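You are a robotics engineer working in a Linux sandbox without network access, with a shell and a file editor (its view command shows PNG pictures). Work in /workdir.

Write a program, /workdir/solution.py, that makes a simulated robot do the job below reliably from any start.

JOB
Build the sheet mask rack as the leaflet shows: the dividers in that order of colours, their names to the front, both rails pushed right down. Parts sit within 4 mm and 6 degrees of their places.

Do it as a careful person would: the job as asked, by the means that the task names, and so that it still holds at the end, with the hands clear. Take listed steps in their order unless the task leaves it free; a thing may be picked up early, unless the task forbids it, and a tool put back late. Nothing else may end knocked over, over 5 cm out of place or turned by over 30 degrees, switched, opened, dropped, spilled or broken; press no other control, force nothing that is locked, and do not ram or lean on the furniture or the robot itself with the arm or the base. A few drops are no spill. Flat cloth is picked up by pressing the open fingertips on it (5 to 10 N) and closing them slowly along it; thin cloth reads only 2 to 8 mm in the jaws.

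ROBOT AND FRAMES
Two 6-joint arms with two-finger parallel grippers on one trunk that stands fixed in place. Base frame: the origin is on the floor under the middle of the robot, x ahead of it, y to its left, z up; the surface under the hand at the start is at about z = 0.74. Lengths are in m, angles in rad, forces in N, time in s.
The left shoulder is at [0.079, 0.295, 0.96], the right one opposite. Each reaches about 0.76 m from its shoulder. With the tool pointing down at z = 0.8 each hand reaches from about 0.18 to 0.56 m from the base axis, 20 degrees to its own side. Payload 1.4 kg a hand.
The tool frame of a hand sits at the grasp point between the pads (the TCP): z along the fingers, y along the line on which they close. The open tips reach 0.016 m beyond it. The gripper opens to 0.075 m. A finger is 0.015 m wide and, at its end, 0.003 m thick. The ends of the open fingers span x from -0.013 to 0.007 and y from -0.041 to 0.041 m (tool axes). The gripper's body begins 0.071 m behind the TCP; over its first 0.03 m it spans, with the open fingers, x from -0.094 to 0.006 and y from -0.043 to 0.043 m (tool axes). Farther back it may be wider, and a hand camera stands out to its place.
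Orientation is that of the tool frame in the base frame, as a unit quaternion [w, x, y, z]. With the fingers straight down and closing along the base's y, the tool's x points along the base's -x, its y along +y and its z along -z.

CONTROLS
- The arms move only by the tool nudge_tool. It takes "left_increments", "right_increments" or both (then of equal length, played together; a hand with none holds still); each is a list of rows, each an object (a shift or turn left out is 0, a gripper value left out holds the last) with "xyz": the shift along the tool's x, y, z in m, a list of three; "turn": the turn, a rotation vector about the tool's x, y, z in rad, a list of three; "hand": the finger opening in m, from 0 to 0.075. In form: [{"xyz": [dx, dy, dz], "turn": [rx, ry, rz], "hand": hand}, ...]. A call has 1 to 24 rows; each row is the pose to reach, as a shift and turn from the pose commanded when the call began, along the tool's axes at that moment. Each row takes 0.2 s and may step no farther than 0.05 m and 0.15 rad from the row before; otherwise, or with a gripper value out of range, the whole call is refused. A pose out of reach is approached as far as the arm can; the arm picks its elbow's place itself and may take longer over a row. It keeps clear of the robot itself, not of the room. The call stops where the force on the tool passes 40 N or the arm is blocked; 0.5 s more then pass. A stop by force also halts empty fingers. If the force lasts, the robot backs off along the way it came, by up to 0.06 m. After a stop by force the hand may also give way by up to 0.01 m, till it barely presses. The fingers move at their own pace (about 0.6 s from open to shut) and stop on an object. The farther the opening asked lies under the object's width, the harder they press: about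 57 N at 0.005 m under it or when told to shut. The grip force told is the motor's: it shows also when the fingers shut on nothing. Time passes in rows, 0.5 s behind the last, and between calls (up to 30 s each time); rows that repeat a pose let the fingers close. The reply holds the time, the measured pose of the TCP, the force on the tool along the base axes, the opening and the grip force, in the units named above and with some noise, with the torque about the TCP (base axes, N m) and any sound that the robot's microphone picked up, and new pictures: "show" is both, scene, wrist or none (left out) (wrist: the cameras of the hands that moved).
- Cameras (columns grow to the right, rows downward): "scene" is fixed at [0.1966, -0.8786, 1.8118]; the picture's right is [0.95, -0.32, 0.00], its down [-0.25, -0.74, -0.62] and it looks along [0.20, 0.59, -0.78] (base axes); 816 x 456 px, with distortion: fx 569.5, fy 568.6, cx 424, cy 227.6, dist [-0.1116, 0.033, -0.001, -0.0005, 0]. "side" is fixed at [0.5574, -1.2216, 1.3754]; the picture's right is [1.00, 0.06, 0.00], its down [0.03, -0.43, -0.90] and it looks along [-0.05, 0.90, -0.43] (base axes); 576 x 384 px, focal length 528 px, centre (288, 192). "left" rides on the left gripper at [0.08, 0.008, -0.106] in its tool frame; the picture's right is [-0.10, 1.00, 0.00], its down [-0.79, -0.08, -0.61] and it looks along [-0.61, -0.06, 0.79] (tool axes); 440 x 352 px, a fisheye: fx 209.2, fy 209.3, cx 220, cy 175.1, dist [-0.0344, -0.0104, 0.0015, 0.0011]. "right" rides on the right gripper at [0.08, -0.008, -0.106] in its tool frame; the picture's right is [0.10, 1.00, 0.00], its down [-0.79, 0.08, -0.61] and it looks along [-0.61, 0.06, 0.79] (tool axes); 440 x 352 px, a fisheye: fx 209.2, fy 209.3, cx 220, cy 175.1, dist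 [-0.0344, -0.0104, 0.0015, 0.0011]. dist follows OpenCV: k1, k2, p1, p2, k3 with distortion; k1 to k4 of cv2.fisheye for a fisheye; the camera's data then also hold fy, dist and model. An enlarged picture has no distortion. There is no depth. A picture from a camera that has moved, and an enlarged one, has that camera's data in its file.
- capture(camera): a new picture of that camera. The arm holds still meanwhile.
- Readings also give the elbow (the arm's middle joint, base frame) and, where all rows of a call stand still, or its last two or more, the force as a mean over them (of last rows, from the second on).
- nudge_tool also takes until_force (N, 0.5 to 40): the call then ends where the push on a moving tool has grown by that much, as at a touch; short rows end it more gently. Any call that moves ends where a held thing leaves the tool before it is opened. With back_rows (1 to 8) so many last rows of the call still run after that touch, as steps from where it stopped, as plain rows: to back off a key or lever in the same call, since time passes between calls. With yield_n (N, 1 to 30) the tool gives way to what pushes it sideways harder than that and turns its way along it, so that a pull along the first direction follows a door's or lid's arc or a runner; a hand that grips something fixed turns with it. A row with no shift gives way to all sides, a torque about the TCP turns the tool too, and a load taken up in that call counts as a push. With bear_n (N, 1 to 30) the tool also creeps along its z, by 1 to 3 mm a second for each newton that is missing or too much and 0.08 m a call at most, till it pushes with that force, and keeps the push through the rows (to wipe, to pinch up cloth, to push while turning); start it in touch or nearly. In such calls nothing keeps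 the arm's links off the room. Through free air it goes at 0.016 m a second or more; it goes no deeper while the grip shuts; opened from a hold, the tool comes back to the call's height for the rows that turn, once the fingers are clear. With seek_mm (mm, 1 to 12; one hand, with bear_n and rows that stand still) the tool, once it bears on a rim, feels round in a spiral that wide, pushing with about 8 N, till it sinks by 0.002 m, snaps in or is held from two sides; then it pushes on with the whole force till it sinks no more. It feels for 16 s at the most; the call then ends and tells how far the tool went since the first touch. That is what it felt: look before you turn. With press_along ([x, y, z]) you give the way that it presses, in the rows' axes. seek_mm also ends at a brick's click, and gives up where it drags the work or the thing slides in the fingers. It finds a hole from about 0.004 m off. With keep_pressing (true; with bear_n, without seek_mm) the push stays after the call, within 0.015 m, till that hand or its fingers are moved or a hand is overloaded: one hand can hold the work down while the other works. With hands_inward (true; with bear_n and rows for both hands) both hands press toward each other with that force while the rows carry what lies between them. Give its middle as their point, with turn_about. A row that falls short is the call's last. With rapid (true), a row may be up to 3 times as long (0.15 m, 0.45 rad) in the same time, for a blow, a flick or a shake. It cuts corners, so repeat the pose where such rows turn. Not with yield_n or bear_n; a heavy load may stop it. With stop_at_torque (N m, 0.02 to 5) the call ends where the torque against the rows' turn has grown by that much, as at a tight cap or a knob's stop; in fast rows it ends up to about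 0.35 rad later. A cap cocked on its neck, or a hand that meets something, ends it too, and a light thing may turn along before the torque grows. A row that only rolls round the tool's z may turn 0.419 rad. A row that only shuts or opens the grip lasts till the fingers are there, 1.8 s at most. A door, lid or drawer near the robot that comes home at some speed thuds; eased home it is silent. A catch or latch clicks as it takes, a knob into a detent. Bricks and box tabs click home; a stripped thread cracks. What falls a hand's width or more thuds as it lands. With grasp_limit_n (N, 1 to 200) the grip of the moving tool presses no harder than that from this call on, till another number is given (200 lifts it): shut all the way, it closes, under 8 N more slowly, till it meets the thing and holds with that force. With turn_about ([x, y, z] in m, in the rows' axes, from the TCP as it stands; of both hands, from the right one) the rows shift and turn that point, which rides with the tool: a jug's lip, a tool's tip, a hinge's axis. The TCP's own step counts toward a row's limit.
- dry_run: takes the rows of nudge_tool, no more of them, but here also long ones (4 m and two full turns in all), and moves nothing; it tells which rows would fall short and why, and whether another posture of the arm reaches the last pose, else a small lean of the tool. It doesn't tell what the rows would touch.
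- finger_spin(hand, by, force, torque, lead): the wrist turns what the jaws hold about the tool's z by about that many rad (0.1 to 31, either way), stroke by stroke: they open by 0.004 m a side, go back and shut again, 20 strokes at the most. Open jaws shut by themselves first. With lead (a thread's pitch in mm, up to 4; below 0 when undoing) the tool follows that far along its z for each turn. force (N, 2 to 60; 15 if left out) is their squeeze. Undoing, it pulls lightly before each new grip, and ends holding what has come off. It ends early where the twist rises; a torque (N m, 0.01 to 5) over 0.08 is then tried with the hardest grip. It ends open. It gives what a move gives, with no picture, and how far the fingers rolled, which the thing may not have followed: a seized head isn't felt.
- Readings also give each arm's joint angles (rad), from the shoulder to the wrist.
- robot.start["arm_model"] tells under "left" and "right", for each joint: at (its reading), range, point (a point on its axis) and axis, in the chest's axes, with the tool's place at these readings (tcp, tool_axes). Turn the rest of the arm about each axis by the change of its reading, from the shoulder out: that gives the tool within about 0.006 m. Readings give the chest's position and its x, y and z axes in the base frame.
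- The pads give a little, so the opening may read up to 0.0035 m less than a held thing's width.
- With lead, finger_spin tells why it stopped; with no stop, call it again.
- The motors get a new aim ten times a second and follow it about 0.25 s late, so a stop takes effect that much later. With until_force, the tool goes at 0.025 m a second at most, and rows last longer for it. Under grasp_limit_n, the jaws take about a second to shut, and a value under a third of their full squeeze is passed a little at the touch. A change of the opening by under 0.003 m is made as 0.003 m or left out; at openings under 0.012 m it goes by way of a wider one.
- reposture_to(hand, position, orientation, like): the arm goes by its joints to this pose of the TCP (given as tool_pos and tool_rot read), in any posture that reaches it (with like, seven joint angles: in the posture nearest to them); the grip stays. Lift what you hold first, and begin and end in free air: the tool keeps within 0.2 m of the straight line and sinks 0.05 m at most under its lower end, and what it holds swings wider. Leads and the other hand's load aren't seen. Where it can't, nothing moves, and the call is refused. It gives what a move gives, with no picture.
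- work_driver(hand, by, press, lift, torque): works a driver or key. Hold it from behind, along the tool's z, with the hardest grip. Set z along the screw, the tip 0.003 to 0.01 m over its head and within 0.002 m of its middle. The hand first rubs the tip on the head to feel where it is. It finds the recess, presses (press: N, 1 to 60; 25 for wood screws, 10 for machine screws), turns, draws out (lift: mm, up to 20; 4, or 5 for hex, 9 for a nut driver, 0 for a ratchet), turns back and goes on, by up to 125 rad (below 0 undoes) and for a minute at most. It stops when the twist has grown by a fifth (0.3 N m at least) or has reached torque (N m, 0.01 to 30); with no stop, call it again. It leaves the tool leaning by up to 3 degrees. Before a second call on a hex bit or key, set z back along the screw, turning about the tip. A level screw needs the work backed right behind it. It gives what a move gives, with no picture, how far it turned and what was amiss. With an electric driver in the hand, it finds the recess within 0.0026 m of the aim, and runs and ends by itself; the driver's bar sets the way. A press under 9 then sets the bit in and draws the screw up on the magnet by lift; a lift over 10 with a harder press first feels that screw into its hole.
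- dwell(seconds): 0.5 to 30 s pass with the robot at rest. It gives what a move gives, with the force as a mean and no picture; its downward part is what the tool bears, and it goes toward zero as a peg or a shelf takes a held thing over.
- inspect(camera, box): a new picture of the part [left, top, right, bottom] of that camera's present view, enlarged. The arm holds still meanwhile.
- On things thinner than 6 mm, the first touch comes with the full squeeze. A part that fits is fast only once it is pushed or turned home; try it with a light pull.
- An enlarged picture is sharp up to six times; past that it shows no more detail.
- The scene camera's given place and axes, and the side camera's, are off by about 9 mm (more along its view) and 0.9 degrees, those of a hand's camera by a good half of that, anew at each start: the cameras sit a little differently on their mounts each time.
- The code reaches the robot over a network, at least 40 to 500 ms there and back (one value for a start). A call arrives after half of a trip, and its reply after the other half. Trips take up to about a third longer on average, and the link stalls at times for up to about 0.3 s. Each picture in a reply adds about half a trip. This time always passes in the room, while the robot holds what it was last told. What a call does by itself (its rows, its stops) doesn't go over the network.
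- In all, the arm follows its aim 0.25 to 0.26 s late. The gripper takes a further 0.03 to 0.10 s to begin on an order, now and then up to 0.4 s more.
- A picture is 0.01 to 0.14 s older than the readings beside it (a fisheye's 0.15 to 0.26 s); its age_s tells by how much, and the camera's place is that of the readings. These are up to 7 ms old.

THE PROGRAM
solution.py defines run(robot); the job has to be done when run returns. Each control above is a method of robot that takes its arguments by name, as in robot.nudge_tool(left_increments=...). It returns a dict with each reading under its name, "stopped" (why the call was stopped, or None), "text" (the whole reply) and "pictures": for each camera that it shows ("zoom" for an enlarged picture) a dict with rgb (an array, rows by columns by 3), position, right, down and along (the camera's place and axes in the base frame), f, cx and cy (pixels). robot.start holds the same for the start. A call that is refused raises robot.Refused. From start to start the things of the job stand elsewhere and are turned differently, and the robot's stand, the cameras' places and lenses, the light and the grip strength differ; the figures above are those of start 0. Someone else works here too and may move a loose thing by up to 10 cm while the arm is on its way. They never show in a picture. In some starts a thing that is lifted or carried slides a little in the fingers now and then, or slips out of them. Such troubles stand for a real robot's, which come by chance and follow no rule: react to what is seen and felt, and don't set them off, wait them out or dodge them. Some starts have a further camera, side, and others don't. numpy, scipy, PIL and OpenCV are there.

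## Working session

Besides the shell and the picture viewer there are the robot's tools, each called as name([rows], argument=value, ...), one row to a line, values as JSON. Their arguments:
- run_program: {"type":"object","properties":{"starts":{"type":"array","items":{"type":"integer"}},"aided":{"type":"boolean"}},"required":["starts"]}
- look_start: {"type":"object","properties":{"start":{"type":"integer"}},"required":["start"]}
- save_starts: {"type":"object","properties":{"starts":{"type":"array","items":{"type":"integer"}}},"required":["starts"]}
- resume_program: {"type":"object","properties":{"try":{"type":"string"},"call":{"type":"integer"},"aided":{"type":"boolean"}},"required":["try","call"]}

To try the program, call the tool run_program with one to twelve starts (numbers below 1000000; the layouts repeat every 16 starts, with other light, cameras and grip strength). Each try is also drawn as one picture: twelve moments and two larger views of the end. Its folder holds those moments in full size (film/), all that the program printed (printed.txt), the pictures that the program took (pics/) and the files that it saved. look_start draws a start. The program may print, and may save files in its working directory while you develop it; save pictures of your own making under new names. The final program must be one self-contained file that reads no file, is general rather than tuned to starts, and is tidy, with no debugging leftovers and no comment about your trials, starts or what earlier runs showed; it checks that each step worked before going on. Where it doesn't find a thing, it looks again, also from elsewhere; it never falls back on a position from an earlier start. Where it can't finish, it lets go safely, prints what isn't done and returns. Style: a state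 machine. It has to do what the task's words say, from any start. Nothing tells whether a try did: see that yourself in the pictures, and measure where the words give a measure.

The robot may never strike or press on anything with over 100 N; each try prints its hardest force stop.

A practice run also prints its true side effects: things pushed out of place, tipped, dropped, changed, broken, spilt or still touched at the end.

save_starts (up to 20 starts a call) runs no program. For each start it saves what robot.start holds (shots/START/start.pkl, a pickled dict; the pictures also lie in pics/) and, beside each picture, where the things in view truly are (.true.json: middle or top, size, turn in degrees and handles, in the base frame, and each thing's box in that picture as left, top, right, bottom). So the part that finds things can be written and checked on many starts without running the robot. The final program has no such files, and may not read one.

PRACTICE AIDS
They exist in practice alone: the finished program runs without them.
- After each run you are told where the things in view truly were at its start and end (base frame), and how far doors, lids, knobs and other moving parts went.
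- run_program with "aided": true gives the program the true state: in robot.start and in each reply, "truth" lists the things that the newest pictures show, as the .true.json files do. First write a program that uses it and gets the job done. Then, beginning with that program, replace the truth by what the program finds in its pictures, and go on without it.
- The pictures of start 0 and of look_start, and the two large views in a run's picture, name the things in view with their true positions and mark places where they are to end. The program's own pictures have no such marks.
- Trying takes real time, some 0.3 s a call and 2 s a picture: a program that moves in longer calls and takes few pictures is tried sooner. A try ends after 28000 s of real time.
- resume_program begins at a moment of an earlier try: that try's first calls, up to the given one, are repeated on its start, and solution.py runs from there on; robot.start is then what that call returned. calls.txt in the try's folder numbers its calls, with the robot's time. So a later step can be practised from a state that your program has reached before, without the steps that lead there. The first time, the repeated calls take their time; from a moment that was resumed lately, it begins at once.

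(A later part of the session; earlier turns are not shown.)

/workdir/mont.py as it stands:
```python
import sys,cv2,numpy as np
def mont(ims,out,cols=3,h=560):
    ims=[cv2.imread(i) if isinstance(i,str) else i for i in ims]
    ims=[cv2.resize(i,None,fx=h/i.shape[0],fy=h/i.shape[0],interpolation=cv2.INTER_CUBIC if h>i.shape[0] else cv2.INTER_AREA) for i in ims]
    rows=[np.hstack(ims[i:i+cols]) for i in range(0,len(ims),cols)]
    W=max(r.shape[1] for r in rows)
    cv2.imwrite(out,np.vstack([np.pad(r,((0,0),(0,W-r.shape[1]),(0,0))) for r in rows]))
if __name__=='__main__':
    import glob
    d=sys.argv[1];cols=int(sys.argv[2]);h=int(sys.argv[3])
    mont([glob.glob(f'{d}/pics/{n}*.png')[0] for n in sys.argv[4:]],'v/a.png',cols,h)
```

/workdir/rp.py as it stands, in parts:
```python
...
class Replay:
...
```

run_program(starts=[29,45,37,49,50,63,67,68,72,73,74,71], aided=true)

```text
start 29: the program ran to its end; ended at 893 s after 412 calls; force stops 0; side effects: none; picture: runs/024_start29/film.png
truly, at the start (base frame, m): grooved base middle [0.344, -0.16, 0.751], turned -86.0 degrees; back plate middle [0.445, -0.418, 0.811], turned -97.0 degrees; olive divider middle [0.39, 0.177, 0.801], turned -92.0 degrees; cucumber divider middle [0.395, -0.412, 0.801], turned -97.0 degrees; blueberry divider middle [0.345, 0.179, 0.801], turned -92.0 degrees; pomegranate divider middle [0.308, -0.401, 0.795], turned -97.0 degrees; honey divider middle [0.438, 0.175, 0.795], turned -92.0 degrees; aloe divider middle [0.352, -0.407, 0.795], turned -97.0 degrees; notched rail middle [0.241, 0.183, 0.755], turned -2.0 degrees; notched rail middle [0.246, -0.394, 0.755], turned -7.0 degrees; left file tray middle [0.333, 0.179, 0.75], turned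 -92.0 degrees; right file tray middle [0.337, -0.405, 0.75], turned -97.0 degrees; rack leaflet middle [0.629, -0.163, 0.873], turned -97.0 degrees
truly, at the end (base frame, m): grooved base middle [0.344, -0.16, 0.751], turned -86.0 degrees; back plate middle [0.427, -0.154, 0.814], turned -86.0 degrees; olive divider middle [0.399, -0.156, 0.804], turned -86.0 degrees; cucumber divider middle [0.371, -0.158, 0.804], turned -86.0 degrees; blueberry divider middle [0.343, -0.16, 0.804], turned -86.0 degrees; pomegranate divider middle [0.315, -0.162, 0.798], turned -86.0 degrees; honey divider middle [0.287, -0.163, 0.798], turned -86.0 degrees; aloe divider middle [0.26, -0.165, 0.798], turned -86.0 degrees; notched rail middle [0.339, -0.094, 0.809], turned -86.0 degrees; notched rail middle [0.348, -0.226, 0.809], turned 94.0 degrees; right file tray middle [0.338, -0.405, 0.75], turned -97.0 degrees; left file tray middle [0.333, 0.179, 0.75], turned -92.0 degrees; rack leaflet middle [0.629, -0.163, 0.873], turned -97.0 degrees
      4 locate FAIL base 77.4/2.3 [r 513 0.29]
      10 locate FAIL Rtray 79.4/8.6 [r 95 0.97]
      24 locate FAIL Ltray 93.2/4.0 [l 90 0.96]
The rack is built.

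start 45: the program ran to its end; ended at 1459 s after 574 calls; force stops 0; side effects: none; picture: runs/024_start45/film.png
truly, at the start (base frame, m): grooved base middle [0.344, -0.16, 0.751], turned -86.0 degrees; back plate middle [0.445, -0.418, 0.811], turned -97.0 degrees; olive divider middle [0.39, 0.177, 0.801], turned -92.0 degrees; cucumber divider middle [0.395, -0.412, 0.801], turned -97.0 degrees; blueberry divider middle [0.345, 0.179, 0.801], turned -92.0 degrees; pomegranate divider middle [0.308, -0.401, 0.795], turned -97.0 degrees; honey divider middle [0.438, 0.175, 0.795], turned -92.0 degrees; aloe divider middle [0.352, -0.407, 0.795], turned -97.0 degrees; notched rail middle [0.241, 0.183, 0.755], turned -2.0 degrees; notched rail middle [0.246, -0.394, 0.755], turned -7.0 degrees; right file tray middle [0.337, -0.405, 0.75], turned -97.0 degrees; left file tray middle [0.333, 0.179, 0.75], turned -92.0 degrees; rack leaflet middle [0.629, -0.163, 0.873], turned -97.0 degrees
truly, at the end (base frame, m): grooved base middle [0.344, -0.16, 0.751], turned -86.0 degrees; back plate middle [0.427, -0.155, 0.814], turned -86.0 degrees; olive divider middle [0.399, -0.156, 0.804], turned -86.0 degrees; cucumber divider middle [0.372, -0.158, 0.804], turned -86.0 degrees; blueberry divider middle [0.344, -0.161, 0.804], turned -86.0 degrees; pomegranate divider middle [0.316, -0.162, 0.798], turned -86.0 degrees; honey divider middle [0.288, -0.164, 0.798], turned -86.0 degrees; aloe divider middle [0.26, -0.166, 0.798], turned -86.0 degrees; notched rail middle [0.339, -0.094, 0.81], turned 94.0 degrees; notched rail middle [0.348, -0.227, 0.81], turned 94.0 degrees; right file tray middle [0.337, -0.405, 0.75], turned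 -97.0 degrees; left file tray middle [0.332, 0.179, 0.75], turned -92.0 degrees; rack leaflet middle [0.629, -0.163, 0.873], turned -97.0 degrees
      350 look FAIL load 0.0/0.0 [l 134 0.66] (53 0.89) [r 495 0.90] (81 0.96) off [-0.47 -2.31 22.23 -2.96  0.13 -0.34]
align: the base is not where it was
      372 look FAIL load 0.0/0.0 [l 135 0.62] (52 0.90) [r 495 0.91] (81 0.97) off [ 0.45 -1.52 23.12 -3.24  0.15 -0.03]
      374 look FAIL load 0.0/0.0 [l 135 0.59] (52 0.88) [r 495 0.92] (81 0.97) off [ 0.45 -1.52 23.12 -3.24  0.15 -0.03]
align: the base is not where it was
   call 429 STOP stopped in row 5 (left hand): the held thing left the tool; the commanded pose i  
pick: the left rail has slipped out
The rack is built.

start 37: the program ran to its end; ended at 996 s after 472 calls; force stops 0; side effects: none; picture: runs/024_start37/film.png
truly, at the start (base frame, m): grooved base middle [0.436, -0.168, 0.751], turned -89.0 degrees; back plate middle [0.496, -0.439, 0.811], turned -93.0 degrees; olive divider middle [0.427, 0.213, 0.801], turned -95.0 degrees; cucumber divider middle [0.446, -0.437, 0.801], turned -93.0 degrees; blueberry divider middle [0.383, 0.217, 0.801], turned -95.0 degrees; pomegranate divider middle [0.358, -0.433, 0.795], turned -93.0 degrees; honey divider middle [0.475, 0.209, 0.795], turned -95.0 degrees; aloe divider middle [0.403, -0.435, 0.795], turned -93.0 degrees; notched rail middle [0.278, 0.226, 0.755], turned -5.0 degrees; notched rail middle [0.296, -0.43, 0.755], turned -3.0 degrees; left file tray middle [0.37, 0.218, 0.75], turned -95.0 degrees; right file tray middle [0.388, -0.434, 0.75], turned -93.0 degrees
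truly, at the end (base frame, m): grooved base middle [0.436, -0.168, 0.751], turned -89.0 degrees; back plate middle [0.52, -0.167, 0.814], turned -89.0 degrees; olive divider middle [0.492, -0.167, 0.804], turned -89.0 degrees; cucumber divider middle [0.464, -0.167, 0.804], turned -89.0 degrees; blueberry divider middle [0.436, -0.168, 0.804], turned -89.0 degrees; pomegranate divider middle [0.408, -0.168, 0.798], turned -89.0 degrees; honey divider middle [0.38, -0.168, 0.798], turned -89.0 degrees; aloe divider middle [0.352, -0.168, 0.798], turned -90.0 degrees; notched rail middle [0.436, -0.101, 0.809], turned 91.0 degrees; notched rail middle [0.437, -0.234, 0.809], turned 90.0 degrees; right file tray middle [0.388, -0.434, 0.75], turned -93.0 degrees; left file tray middle [0.371, 0.218, 0.75], turned -95.0 degrees
      7 locate FAIL Rtray 50.5/2.9 [r 134 0.51]
      21 locate FAIL Ltray 81.6/5.4 [l 102 0.97]
      24 locate FAIL Ltray 43.1/0.0 [l 114 0.95]
pick: the right rail is not where it was
The rack is built.

start 49: the program ran to its end; ended at 1235 s after 502 calls; force stops 0; side effects: none; picture: runs/024_start49/film.png
truly, at the start (base frame, m): grooved base middle [0.42, -0.173, 0.751], turned -102.0 degrees; back plate middle [0.532, -0.45, 0.811], turned -84.0 degrees; olive divider middle [0.488, 0.136, 0.801], turned -69.0 degrees; cucumber divider middle [0.481, -0.456, 0.801], turned -84.0 degrees; blueberry divider middle [0.446, 0.12, 0.801], turned -69.0 degrees; pomegranate divider middle [0.394, -0.466, 0.795], turned -84.0 degrees; honey divider middle [0.532, 0.153, 0.795], turned -69.0 degrees; aloe divider middle [0.439, -0.461, 0.795], turned -84.0 degrees; notched rail middle [0.348, 0.082, 0.755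], turned 21.0 degrees; notched rail middle [0.333, -0.472, 0.755], turned 6.0 degrees; right file tray middle [0.424, -0.462, 0.75], turned -84.0 degrees; left file tray middle [0.434, 0.115, 0.75], turned -69.0 degrees
truly, at the end (base frame, m): grooved base middle [0.42, -0.173, 0.751], turned -101.0 degrees; back plate middle [0.503, -0.19, 0.814], turned -101.0 degrees; olive divider middle [0.475, -0.184, 0.804], turned -101.0 degrees; cucumber divider middle [0.448, -0.179, 0.804], turned -101.0 degrees; blueberry divider middle [0.42, -0.173, 0.804], turned -101.0 degrees; pomegranate divider middle [0.393, -0.168, 0.798], turned -101.0 degrees; honey divider middle [0.365, -0.162, 0.798], turned -101.0 degrees; aloe divider middle [0.337, -0.157, 0.798], turned -101.0 degrees; notched rail middle [0.433, -0.108, 0.81], turned -101.0 degrees; notched rail middle [0.407, -0.239, 0.81], turned 79.0 degrees; right file tray middle [0.424, -0.462, 0.75], turned -84.0 degrees; left file tray middle [0.434, 0.115, 0.75], turned -69.0 degrees
The rack is built.

start 50: the program ran to its end; ended at 1304 s after 558 calls; force stops 0; side effects: none; picture: runs/024_start50/film.png
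truly, at the start (base frame, m): grooved base middle [0.473, -0.174, 0.751], turned -91.0 degrees; back plate middle [0.587, -0.414, 0.811], turned -83.0 degrees; olive divider middle [0.506, 0.09, 0.801], turned -91.0 degrees; cucumber divider middle [0.536, -0.42, 0.801], turned -83.0 degrees; blueberry divider middle [0.461, 0.091, 0.801], turned -91.0 degrees; pomegranate divider middle [0.449, -0.43, 0.795], turned -83.0 degrees; honey divider middle [0.553, 0.089, 0.795], turned -91.0 degrees; aloe divider middle [0.494, -0.425, 0.795], turned -83.0 degrees; notched rail middle [0.356, 0.094, 0.755], turned -1.0 degrees; notched rail middle [0.388, -0.438, 0.755], turned 7.0 degrees; left file tray middle [0.448, 0.092, 0.75], turned -91.0 degrees; right file tray middle [0.479, -0.427, 0.75], turned -83.0 degrees
truly, at the end (base frame, m): grooved base middle [0.473, -0.174, 0.751], turned -91.0 degrees; back plate middle [0.558, -0.176, 0.814], turned -91.0 degrees; olive divider middle [0.53, -0.176, 0.804], turned -91.0 degrees; cucumber divider middle [0.501, -0.175, 0.804], turned -91.0 degrees; blueberry divider middle [0.473, -0.175, 0.804], turned -91.0 degrees; pomegranate divider middle [0.446, -0.174, 0.798], turned -91.0 degrees; honey divider middle [0.418, -0.174, 0.798], turned -91.0 degrees; aloe divider middle [0.389, -0.173, 0.798], turned -91.0 degrees; notched rail middle [0.475, -0.108, 0.809], turned -91.0 degrees; notched rail middle [0.472, -0.241, 0.809], turned 89.0 degrees; right file tray middle [0.462, -0.43, 0.75], turned -83.0 degrees; left file tray middle [0.448, 0.092, 0.75], turned -91.0 degrees
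pick: the right arm has no free way
pick: the right arm has no free way
pick: the right arm has no free way
The rack is built.

start 63: the program ran to its end; ended at 1178 s after 486 calls; force stops 0; side effects: none; picture: runs/024_start63/film.png
truly, at the start (base frame, m): grooved base middle [0.477, -0.165, 0.751], turned -98.0 degrees; back plate middle [0.582, -0.406, 0.811], turned -92.0 degrees; olive divider middle [0.522, 0.133, 0.801], turned -87.0 degrees; cucumber divider middle [0.531, -0.405, 0.801], turned -92.0 degrees; blueberry divider middle [0.477, 0.131, 0.801], turned -87.0 degrees; pomegranate divider middle [0.443, -0.402, 0.795], turned -92.0 degrees; honey divider middle [0.569, 0.136, 0.795], turned -87.0 degrees; aloe divider middle [0.488, -0.403, 0.795], turned -92.0 degrees; notched rail middle [0.373, 0.125, 0.755], turned 3.0 degrees; notched rail middle [0.381, -0.401, 0.755], turned -2.0 degrees; left file tray middle [0.464, 0.13, 0.75], turned -87.0 degrees; right file tray middle [0.473, -0.403, 0.75], turned -92.0 degrees
truly, at the end (base frame, m): grooved base middle [0.477, -0.166, 0.751], turned -98.0 degrees; back plate middle [0.56, -0.176, 0.814], turned -98.0 degrees; olive divider middle [0.533, -0.173, 0.804], turned -98.0 degrees; cucumber divider middle [0.505, -0.169, 0.804], turned -98.0 degrees; blueberry divider middle [0.477, -0.166, 0.804], turned -98.0 degrees; pomegranate divider middle [0.449, -0.162, 0.798], turned -98.0 degrees; honey divider middle [0.421, -0.158, 0.798], turned -98.0 degrees; aloe divider middle [0.394, -0.154, 0.798], turned -97.0 degrees; notched rail middle [0.486, -0.099, 0.809], turned -97.0 degrees; notched rail middle [0.468, -0.232, 0.809], turned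 83.0 degrees; right file tray middle [0.454, -0.4, 0.75], turned -91.0 degrees; left file tray middle [0.463, 0.13, 0.75], turned -87.0 degrees
truly, parts that move: pink gift box lid flap turns from 90 (shut) to 0 (open) degrees: 0 at the start, 0 to 0 on the way, 0 at the end
The rack is built.

start 67: the program ran to its end; ended at 1128 s after 480 calls; force stops 0; side effects: none; picture: runs/024_start67/film.png
truly, at the start (base frame, m): grooved base middle [0.425, -0.104, 0.751], turned -92.0 degrees; back plate middle [0.542, -0.375, 0.811], turned -100.0 degrees; olive divider middle [0.488, 0.223, 0.801], turned -93.0 degrees; cucumber divider middle [0.492, -0.366, 0.801], turned -100.0 degrees; blueberry divider middle [0.443, 0.225, 0.801], turned -93.0 degrees; pomegranate divider middle [0.406, -0.35, 0.795], turned -100.0 degrees; honey divider middle [0.536, 0.22, 0.795], turned -93.0 degrees; aloe divider middle [0.45, -0.358, 0.795], turned -100.0 degrees; notched rail middle [0.339, 0.231, 0.755], turned -3.0 degrees; notched rail middle [0.345, -0.339, 0.755], turned -10.0 degrees; left file tray middle [0.431, 0.226, 0.75], turned -93.0 degrees; right file tray middle [0.435, -0.355, 0.75], turned -100.0 degrees
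truly, at the end (base frame, m): grooved base middle [0.425, -0.104, 0.751], turned -92.0 degrees; back plate middle [0.509, -0.108, 0.814], turned -92.0 degrees; olive divider middle [0.481, -0.107, 0.804], turned -92.0 degrees; cucumber divider middle [0.453, -0.106, 0.804], turned -92.0 degrees; blueberry divider middle [0.425, -0.105, 0.804], turned -92.0 degrees; pomegranate divider middle [0.397, -0.104, 0.798], turned -92.0 degrees; honey divider middle [0.369, -0.103, 0.798], turned -92.0 degrees; aloe divider middle [0.341, -0.101, 0.798], turned -92.0 degrees; notched rail middle [0.427, -0.038, 0.81], turned 88.0 degrees; notched rail middle [0.422, -0.172, 0.81], turned -92.0 degrees; right file tray middle [0.422, -0.354, 0.75], turned -100.0 degrees; left file tray middle [0.431, 0.226, 0.75], turned -93.0 degrees
pick: the right arm has no free way
pick: the right arm has no free way
The rack is built.

start 68: the program ran to its end; ended at 976 s after 451 calls; force stops 0; side effects: none; picture: runs/024_start68/film.png
truly, at the start (base frame, m): grooved base middle [0.464, -0.17, 0.751], turned -96.0 degrees; back plate middle [0.586, -0.406, 0.811], turned -86.0 degrees; olive divider middle [0.516, 0.159, 0.801], turned -88.0 degrees; cucumber divider middle [0.535, -0.409, 0.801], turned -86.0 degrees; blueberry divider middle [0.471, 0.158, 0.801], turned -88.0 degrees; pomegranate divider middle [0.448, -0.415, 0.795], turned -86.0 degrees; honey divider middle [0.564, 0.16, 0.795], turned -88.0 degrees; aloe divider middle [0.493, -0.412, 0.795], turned -86.0 degrees; notched rail middle [0.367, 0.154, 0.755], turned 2.0 degrees; notched rail middle [0.386, -0.419, 0.755], turned 4.0 degrees; right file tray middle [0.478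, -0.413, 0.75], turned -86.0 degrees; left file tray middle [0.459, 0.157, 0.75], turned -88.0 degrees
truly, at the end (base frame, m): grooved base middle [0.464, -0.17, 0.751], turned -96.0 degrees; back plate middle [0.547, -0.179, 0.814], turned -96.0 degrees; olive divider middle [0.52, -0.176, 0.804], turned -96.0 degrees; cucumber divider middle [0.492, -0.173, 0.804], turned -96.0 degrees; blueberry divider middle [0.464, -0.17, 0.804], turned -96.0 degrees; pomegranate divider middle [0.436, -0.167, 0.798], turned -96.0 degrees; honey divider middle [0.408, -0.164, 0.798], turned -96.0 degrees; aloe divider middle [0.381, -0.161, 0.798], turned -96.0 degrees; notched rail middle [0.471, -0.104, 0.809], turned -96.0 degrees; notched rail middle [0.457, -0.236, 0.809], turned 84.0 degrees; right file tray middle [0.478, -0.413, 0.75], turned -86.0 degrees; left file tray middle [0.458, 0.157, 0.75], turned -88.0 degrees
The rack is built.

start 72: the program ran to its end; ended at 987 s after 477 calls; force stops 0; side effects: none; picture: runs/024_start72/film.png
truly, at the start (base frame, m): grooved base middle [0.504, -0.107, 0.751], turned -90.0 degrees; back plate middle [0.564, -0.347, 0.811], turned -94.0 degrees; olive divider middle [0.525, 0.227, 0.801], turned -78.0 degrees; cucumber divider middle [0.514, -0.344, 0.801], turned -94.0 degrees; blueberry divider middle [0.481, 0.217, 0.801], turned -78.0 degrees; pomegranate divider middle [0.426, -0.338, 0.795], turned -94.0 degrees; honey divider middle [0.571, 0.236, 0.795], turned -78.0 degrees; aloe divider middle [0.471, -0.341, 0.795], turned -94.0 degrees; notched rail middle [0.378, 0.196, 0.755], turned 12.0 degrees; notched rail middle [0.364, -0.334, 0.755], turned -4.0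 degrees; left file tray middle [0.468, 0.215, 0.75], turned -78.0 degrees; right file tray middle [0.456, -0.34, 0.75], turned -94.0 degrees
truly, at the end (base frame, m): grooved base middle [0.504, -0.107, 0.751], turned -90.0 degrees; back plate middle [0.588, -0.108, 0.814], turned -90.0 degrees; olive divider middle [0.56, -0.107, 0.804], turned -90.0 degrees; cucumber divider middle [0.532, -0.107, 0.804], turned -90.0 degrees; blueberry divider middle [0.504, -0.107, 0.804], turned -90.0 degrees; pomegranate divider middle [0.476, -0.108, 0.798], turned -90.0 degrees; honey divider middle [0.448, -0.107, 0.798], turned -90.0 degrees; aloe divider middle [0.42, -0.106, 0.798], turned -90.0 degrees; notched rail middle [0.504, -0.041, 0.809], turned 90.0 degrees; notched rail middle [0.504, -0.174, 0.809], turned -90.0 degrees; right file tray middle [0.439, -0.339, 0.75], turned -94.0 degrees; left file tray middle [0.469, 0.215, 0.75], turned -78.0 degrees
The rack is built.

start 73: the program ran to its end; ended at 1151 s after 496 calls; force stops 0; side effects: none; picture: runs/024_start73/film.png
truly, at the start (base frame, m): grooved base middle [0.464, -0.137, 0.751], turned -87.0 degrees; back plate middle [0.577, -0.409, 0.811], turned -90.0 degrees; olive divider middle [0.535, 0.17, 0.801], turned -83.0 degrees; cucumber divider middle [0.527, -0.409, 0.801], turned -90.0 degrees; blueberry divider middle [0.49, 0.164, 0.801], turned -83.0 degrees; pomegranate divider middle [0.439, -0.409, 0.795], turned -90.0 degrees; honey divider middle [0.582, 0.176, 0.795], turned -83.0 degrees; aloe divider middle [0.484, -0.409, 0.795], turned -90.0 degrees; notched rail middle [0.386, 0.15, 0.755], turned 7.0 degrees; notched rail middle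 [0.377, -0.408, 0.755], turned 0.0 degrees; left file tray middle [0.478, 0.162, 0.75], turned -83.0 degrees; right file tray middle [0.469, -0.409, 0.75], turned -90.0 degrees
truly, at the end (base frame, m): grooved base middle [0.464, -0.137, 0.751], turned -87.0 degrees; back plate middle [0.548, -0.132, 0.814], turned -87.0 degrees; olive divider middle [0.52, -0.134, 0.804], turned -87.0 degrees; cucumber divider middle [0.492, -0.135, 0.804], turned -87.0 degrees; blueberry divider middle [0.464, -0.137, 0.804], turned -87.0 degrees; pomegranate divider middle [0.436, -0.138, 0.798], turned -87.0 degrees; honey divider middle [0.408, -0.14, 0.798], turned -87.0 degrees; aloe divider middle [0.38, -0.141, 0.798], turned -87.0 degrees; notched rail middle [0.46, -0.07, 0.81], turned 93.0 degrees; notched rail middle [0.467, -0.203, 0.81], turned 93.0 degrees; right file tray middle [0.441, -0.408, 0.75], turned -90.0 degrees; left file tray middle [0.477, 0.162, 0.75], turned -83.0 degrees
The rack is built.

start 74: the program ran to its end; ended at 1252 s after 480 calls; force stops 0; side effects: none; picture: runs/024_start74/film.png
truly, at the start (base frame, m): grooved base middle [0.431, -0.175, 0.751], turned -93.0 degrees; back plate middle [0.537, -0.47, 0.811], turned -100.0 degrees; olive divider middle [0.474, 0.194, 0.801], turned -83.0 degrees; cucumber divider middle [0.487, -0.461, 0.801], turned -100.0 degrees; blueberry divider middle [0.429, 0.189, 0.801], turned -83.0 degrees; pomegranate divider middle [0.401, -0.446, 0.795], turned -100.0 degrees; honey divider middle [0.521, 0.2, 0.795], turned -83.0 degrees; aloe divider middle [0.445, -0.454, 0.795], turned -100.0 degrees; notched rail middle [0.325, 0.176, 0.755], turned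 7.0 degrees; notched rail middle [0.34, -0.435, 0.755], turned -10.0 degrees; left file tray middle [0.416, 0.187, 0.75], turned -83.0 degrees; right file tray middle [0.43, -0.451, 0.75], turned -100.0 degrees
truly, at the end (base frame, m): grooved base middle [0.432, -0.175, 0.751], turned -93.0 degrees; back plate middle [0.515, -0.18, 0.814], turned -93.0 degrees; olive divider middle [0.487, -0.179, 0.804], turned -93.0 degrees; cucumber divider middle [0.459, -0.177, 0.804], turned -93.0 degrees; blueberry divider middle [0.431, -0.176, 0.804], turned -93.0 degrees; pomegranate divider middle [0.403, -0.174, 0.798], turned -93.0 degrees; honey divider middle [0.375, -0.173, 0.798], turned -93.0 degrees; aloe divider middle [0.347, -0.172, 0.798], turned -93.0 degrees; notched rail middle [0.435, -0.11, 0.81], turned 87.0 degrees; notched rail middle [0.428, -0.243, 0.81], turned 87.0 degrees; right file tray middle [0.43, -0.451, 0.75], turned -100.0 degrees; left file tray middle [0.417, 0.187, 0.75], turned -83.0 degrees
truly, parts that move: pink gift box right back ear turns from 90 (shut) to 0 (open) degrees: 0 at the start, 0 to 0 on the way, 0 at the end; pink gift box right lid wing turns from 90 (shut) to 0 (open) degrees: 0 at the start, 0 to 0 on the way, 0 at the end; pink gift box right front ear turns from 90 (shut) to 0 (open) degrees: -0 at the start, -0 to -0 on the way, -0 at the end
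      19 locate FAIL Ltray 43.6/9.7 [l 122 0.71]
pick: the right arm has no free way
pick: the right arm has no free way
pick: the right arm has no free way
The rack is built.

start 71: the program ran to its end; ended at 1338 s after 624 calls; force stops 0; side effects: none; picture: runs/024_start71/film.png
truly, at the start (base frame, m): grooved base middle [0.493, -0.158, 0.751], turned -91.0 degrees; back plate middle [0.589, -0.417, 0.811], turned -75.0 degrees; olive divider middle [0.522, 0.094, 0.801], turned -99.0 degrees; cucumber divider middle [0.54, -0.429, 0.801], turned -75.0 degrees; blueberry divider middle [0.478, 0.101, 0.801], turned -99.0 degrees; pomegranate divider middle [0.455, -0.451, 0.795], turned -75.0 degrees; honey divider middle [0.569, 0.087, 0.795], turned -99.0 degrees; aloe divider middle [0.498, -0.44, 0.795], turned -75.0 degrees; notched rail middle [0.374, 0.116, 0.755], turned -9.0 degrees; notched rail middle [0.395, -0.467, 0.755], turned 15.0 degrees; left file tray middle [0.465, 0.103, 0.75], turned -99.0 degrees; right file tray middle [0.484, -0.444, 0.75], turned -75.0 degrees
truly, at the end (base frame, m): grooved base middle [0.466, -0.158, 0.751], turned -90.0 degrees; back plate middle [0.55, -0.158, 0.814], turned -91.0 degrees; olive divider middle [0.522, -0.158, 0.804], turned -91.0 degrees; cucumber divider middle [0.494, -0.158, 0.804], turned -90.0 degrees; blueberry divider middle [0.466, -0.158, 0.804], turned -90.0 degrees; pomegranate divider middle [0.438, -0.157, 0.798], turned -90.0 degrees; honey divider middle [0.41, -0.157, 0.798], turned -90.0 degrees; aloe divider middle [0.382, -0.157, 0.798], turned -91.0 degrees; notched rail middle [0.467, -0.091, 0.809], turned -90.0 degrees; notched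 rail middle [0.466, -0.225, 0.809], turned 90.0 degrees; right file tray middle [0.484, -0.447, 0.75], turned -76.0 degrees; left file tray middle [0.438, 0.106, 0.75], turned -99.0 degrees
   call 161 STOP stopped in row 2 (right hand): the arm was blocked (forearm on something outside  
align: the right arm was stopped: stopped in row 2 (right hand): the arm was blocked (forearm on something outside); the commanded
   call 180 STOP stopped in row 5 (right hand): the arm was blocked; the commanded pose is now th  
align: the right arm was stopped: stopped in row 5 (right hand): the arm was blocked; the commanded pose is now the measured one
   call 199 STOP stopped in row 4 (right hand): the arm was blocked; the commanded pose is now th  
align: the right arm was stopped: stopped in row 4 (right hand): the arm was blocked; the commanded pose is now the measured one
The rack is built.
```

```bash
cd /workdir
grep -n "blocked (forearm" -B9 runs/024_start71/trace.txt | cut -c1-170 | head -12; grep -n "call 180\|call 199" -B3 runs/024_start71/trace.txt | cut -c1-170; python3 - <<'E'
from rp import *
R=Replay('024_start71')
for n in (157,158,161,180,199):
    name,kw,r=R.log['calls'][n]
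    if 'right_tool_pos' in r: print(n,name,[k for k in kw],'R',np.array(r['right_tool_pos']),np.array(r['right_joint angles']),np.array(r['right_force']),'L',np.array(r['left_tool_pos']),np.array(r['left_joint angles']))
E
```

```text
72-143 t268 cpu61 APPROACH olive divider right y-45 z76 h+1 l-45
73-145 t277 cpu62 ALIGN olive divider right y-45 z76 h+1 l-45
74-      147 look ok base 1.2/0.1 Rhand 1.1/0.4 Lhand 4.1/1.0 load 17.5/8.2 [l 375 0.97] (93 0.91) [r 417 0.98] (103 0.95) off [-26.09   5.09  65.14  -9.26   0.27   0.22]
75-147 t277 cpu64 CARRY olive divider right y-60 z52 h+1 l-53
76-147 t277 cpu64 APPROACH olive divider right y-60 z52 h+1 l-53
77-149 t286 cpu66 ALIGN olive divider right y-60 z52 h+1 l-53
78-      151 look ok base 1.1/0.0 Rhand 2.4/0.2 Lhand 1.0/0.3 load 0.8/0.0 [l 209 0.93] (136 0.94) [r 396 0.97] (104 0.95) off [-168.27   -0.1    50.75   -0.59    0.42   
79-      155 look ok base 2.2/0.1 Rhand 2.5/0.9 Lhand 2.4/0.1 load 0.3/0.1 [l 227 0.91] (134 0.96) [r 441 0.98] (102 0.96) off [-128.01    0.72   26.39    2.22   -3.67   
80-      159 look ok base 1.8/0.2 Rhand 3.8/1.0 Lhand 2.3/0.2 load 0.2/0.1 [l 226 0.91] (135 0.96) [r 439 0.98] (101 0.95) off [-128.48    0.43   26.65    2.27   -3.29   
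81:   call 161 STOP stopped in row 2 (right hand): the arm was blocked (forearm on something outside  
82:align: the right arm was stopped: stopped in row 2 (right hand): the arm was blocked (forearm on something outside); the commanded pose is now the measured one
89-173 t334 cpu72 APPROACH olive divider right y-60 z51 h+1 l-53
90-177 t349 cpu74 ALIGN olive divider right y-60 z51 h+1 l-53
91-      179 look ok base 1.1/0.0 Rhand 6.6/2.1 Lhand 0.9/0.2 load 9.2/7.4 [l 186 0.85] (148 0.92) [r 421 0.96] (103 0.94) off [-172.25   -3.89   36.45   -6.85    2.08   
92:   call 180 STOP stopped in row 5 (right hand): the arm was blocked; the commanded pose is now th  
--
100-192 t387 cpu78 APPROACH olive divider right y-62 z52 h+1 l-61
101-196 t404 cpu80 ALIGN olive divider right y-62 z52 h+1 l-61
102-      198 look ok base 0.2/0.1 Rhand 0.7/0.1 Lhand 2.3/0.3 load 3.9/3.0 [l 185 0.88] (154 0.96) [r 367 0.97] (99 0.97) off [-167.27   -1.31   46.52   -3.51    0.46   
103:   call 199 STOP stopped in row 4 (right hand): the arm was blocked; the commanded pose is now th  
157 nudge_tool ['right_increments'] R [ 0.38 -0.21  0.81] [-0.23  0.81  0.    1.94  0.73  0.63  1.13] [2.  3.8 8.6] L [ 0.27 -0.1   0.96] [1.12 0.09 0.   2.11 0.17 1.94 1.74]
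161 nudge_tool ['right_increments'] R [ 0.39 -0.22  0.81] [-0.24  0.79  0.    1.96  0.65  0.64  1.13] [-0.3  2.   1.9] L [ 0.27 -0.1   0.96] [1.12 0.09 0.   2.11 0.17 1.94 1.74]
180 nudge_tool ['right_increments'] R [ 0.37 -0.21  0.82] [-0.25  0.81  0.    1.96  0.81  0.59  1.06] [ 1.4 -0.3  0.3] L [ 0.28 -0.12  0.97] [1.14 0.28 0.   1.68 0.57 1.97 1.3 ]
199 nudge_tool ['right_increments'] R [ 0.37 -0.22  0.83] [-0.26  0.85  0.    1.94  0.87  0.53  0.99] [ 0.3 -0.9 -0.1] L [ 0.28 -0.15  0.98] [1.21 0.58 0.   1.15 0.96 2.08 0.93]
```

```bash
cd /workdir && ls && wc -l src/*
```

```text
__pycache__
_dev.py
_lib.py
both.sh
build.sh
chk.py
col.py
dev
dry.py
dry_extra.py
drysum.sh
dv.py
ed.py
exp
fin.py
forces.py
ik2.py
kin.py
mont.py
mounts.pkl
pics
pj.py
reach.py
reach2.py
regress.py
rp.py
runs
shots
solution.py
src
src_016
start0
summ.sh
t1.py
t10.py
t11.py
t12.py
t13.py
t14.py
t15.py
t2.py
t20.py
t21.py
t22.py
t23.py
t24.py
t25.py
t26.py
t27.py
t28.py
t29.py
t3.py
t30.py
t31.py
t32.py
t4.py
t5.py
t6.py
t7.pkl
t7.py
t8.py
t9.py
tr.py
ut.py
v
vz.py
    85 src/a_geometry.py
   282 src/b_shapes.py
   254 src/c_vision.py
   219 src/d_arm.py
   360 src/e_cell.py
   275 src/f_planner.py
   565 src/g_job.py
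  2040 total
```

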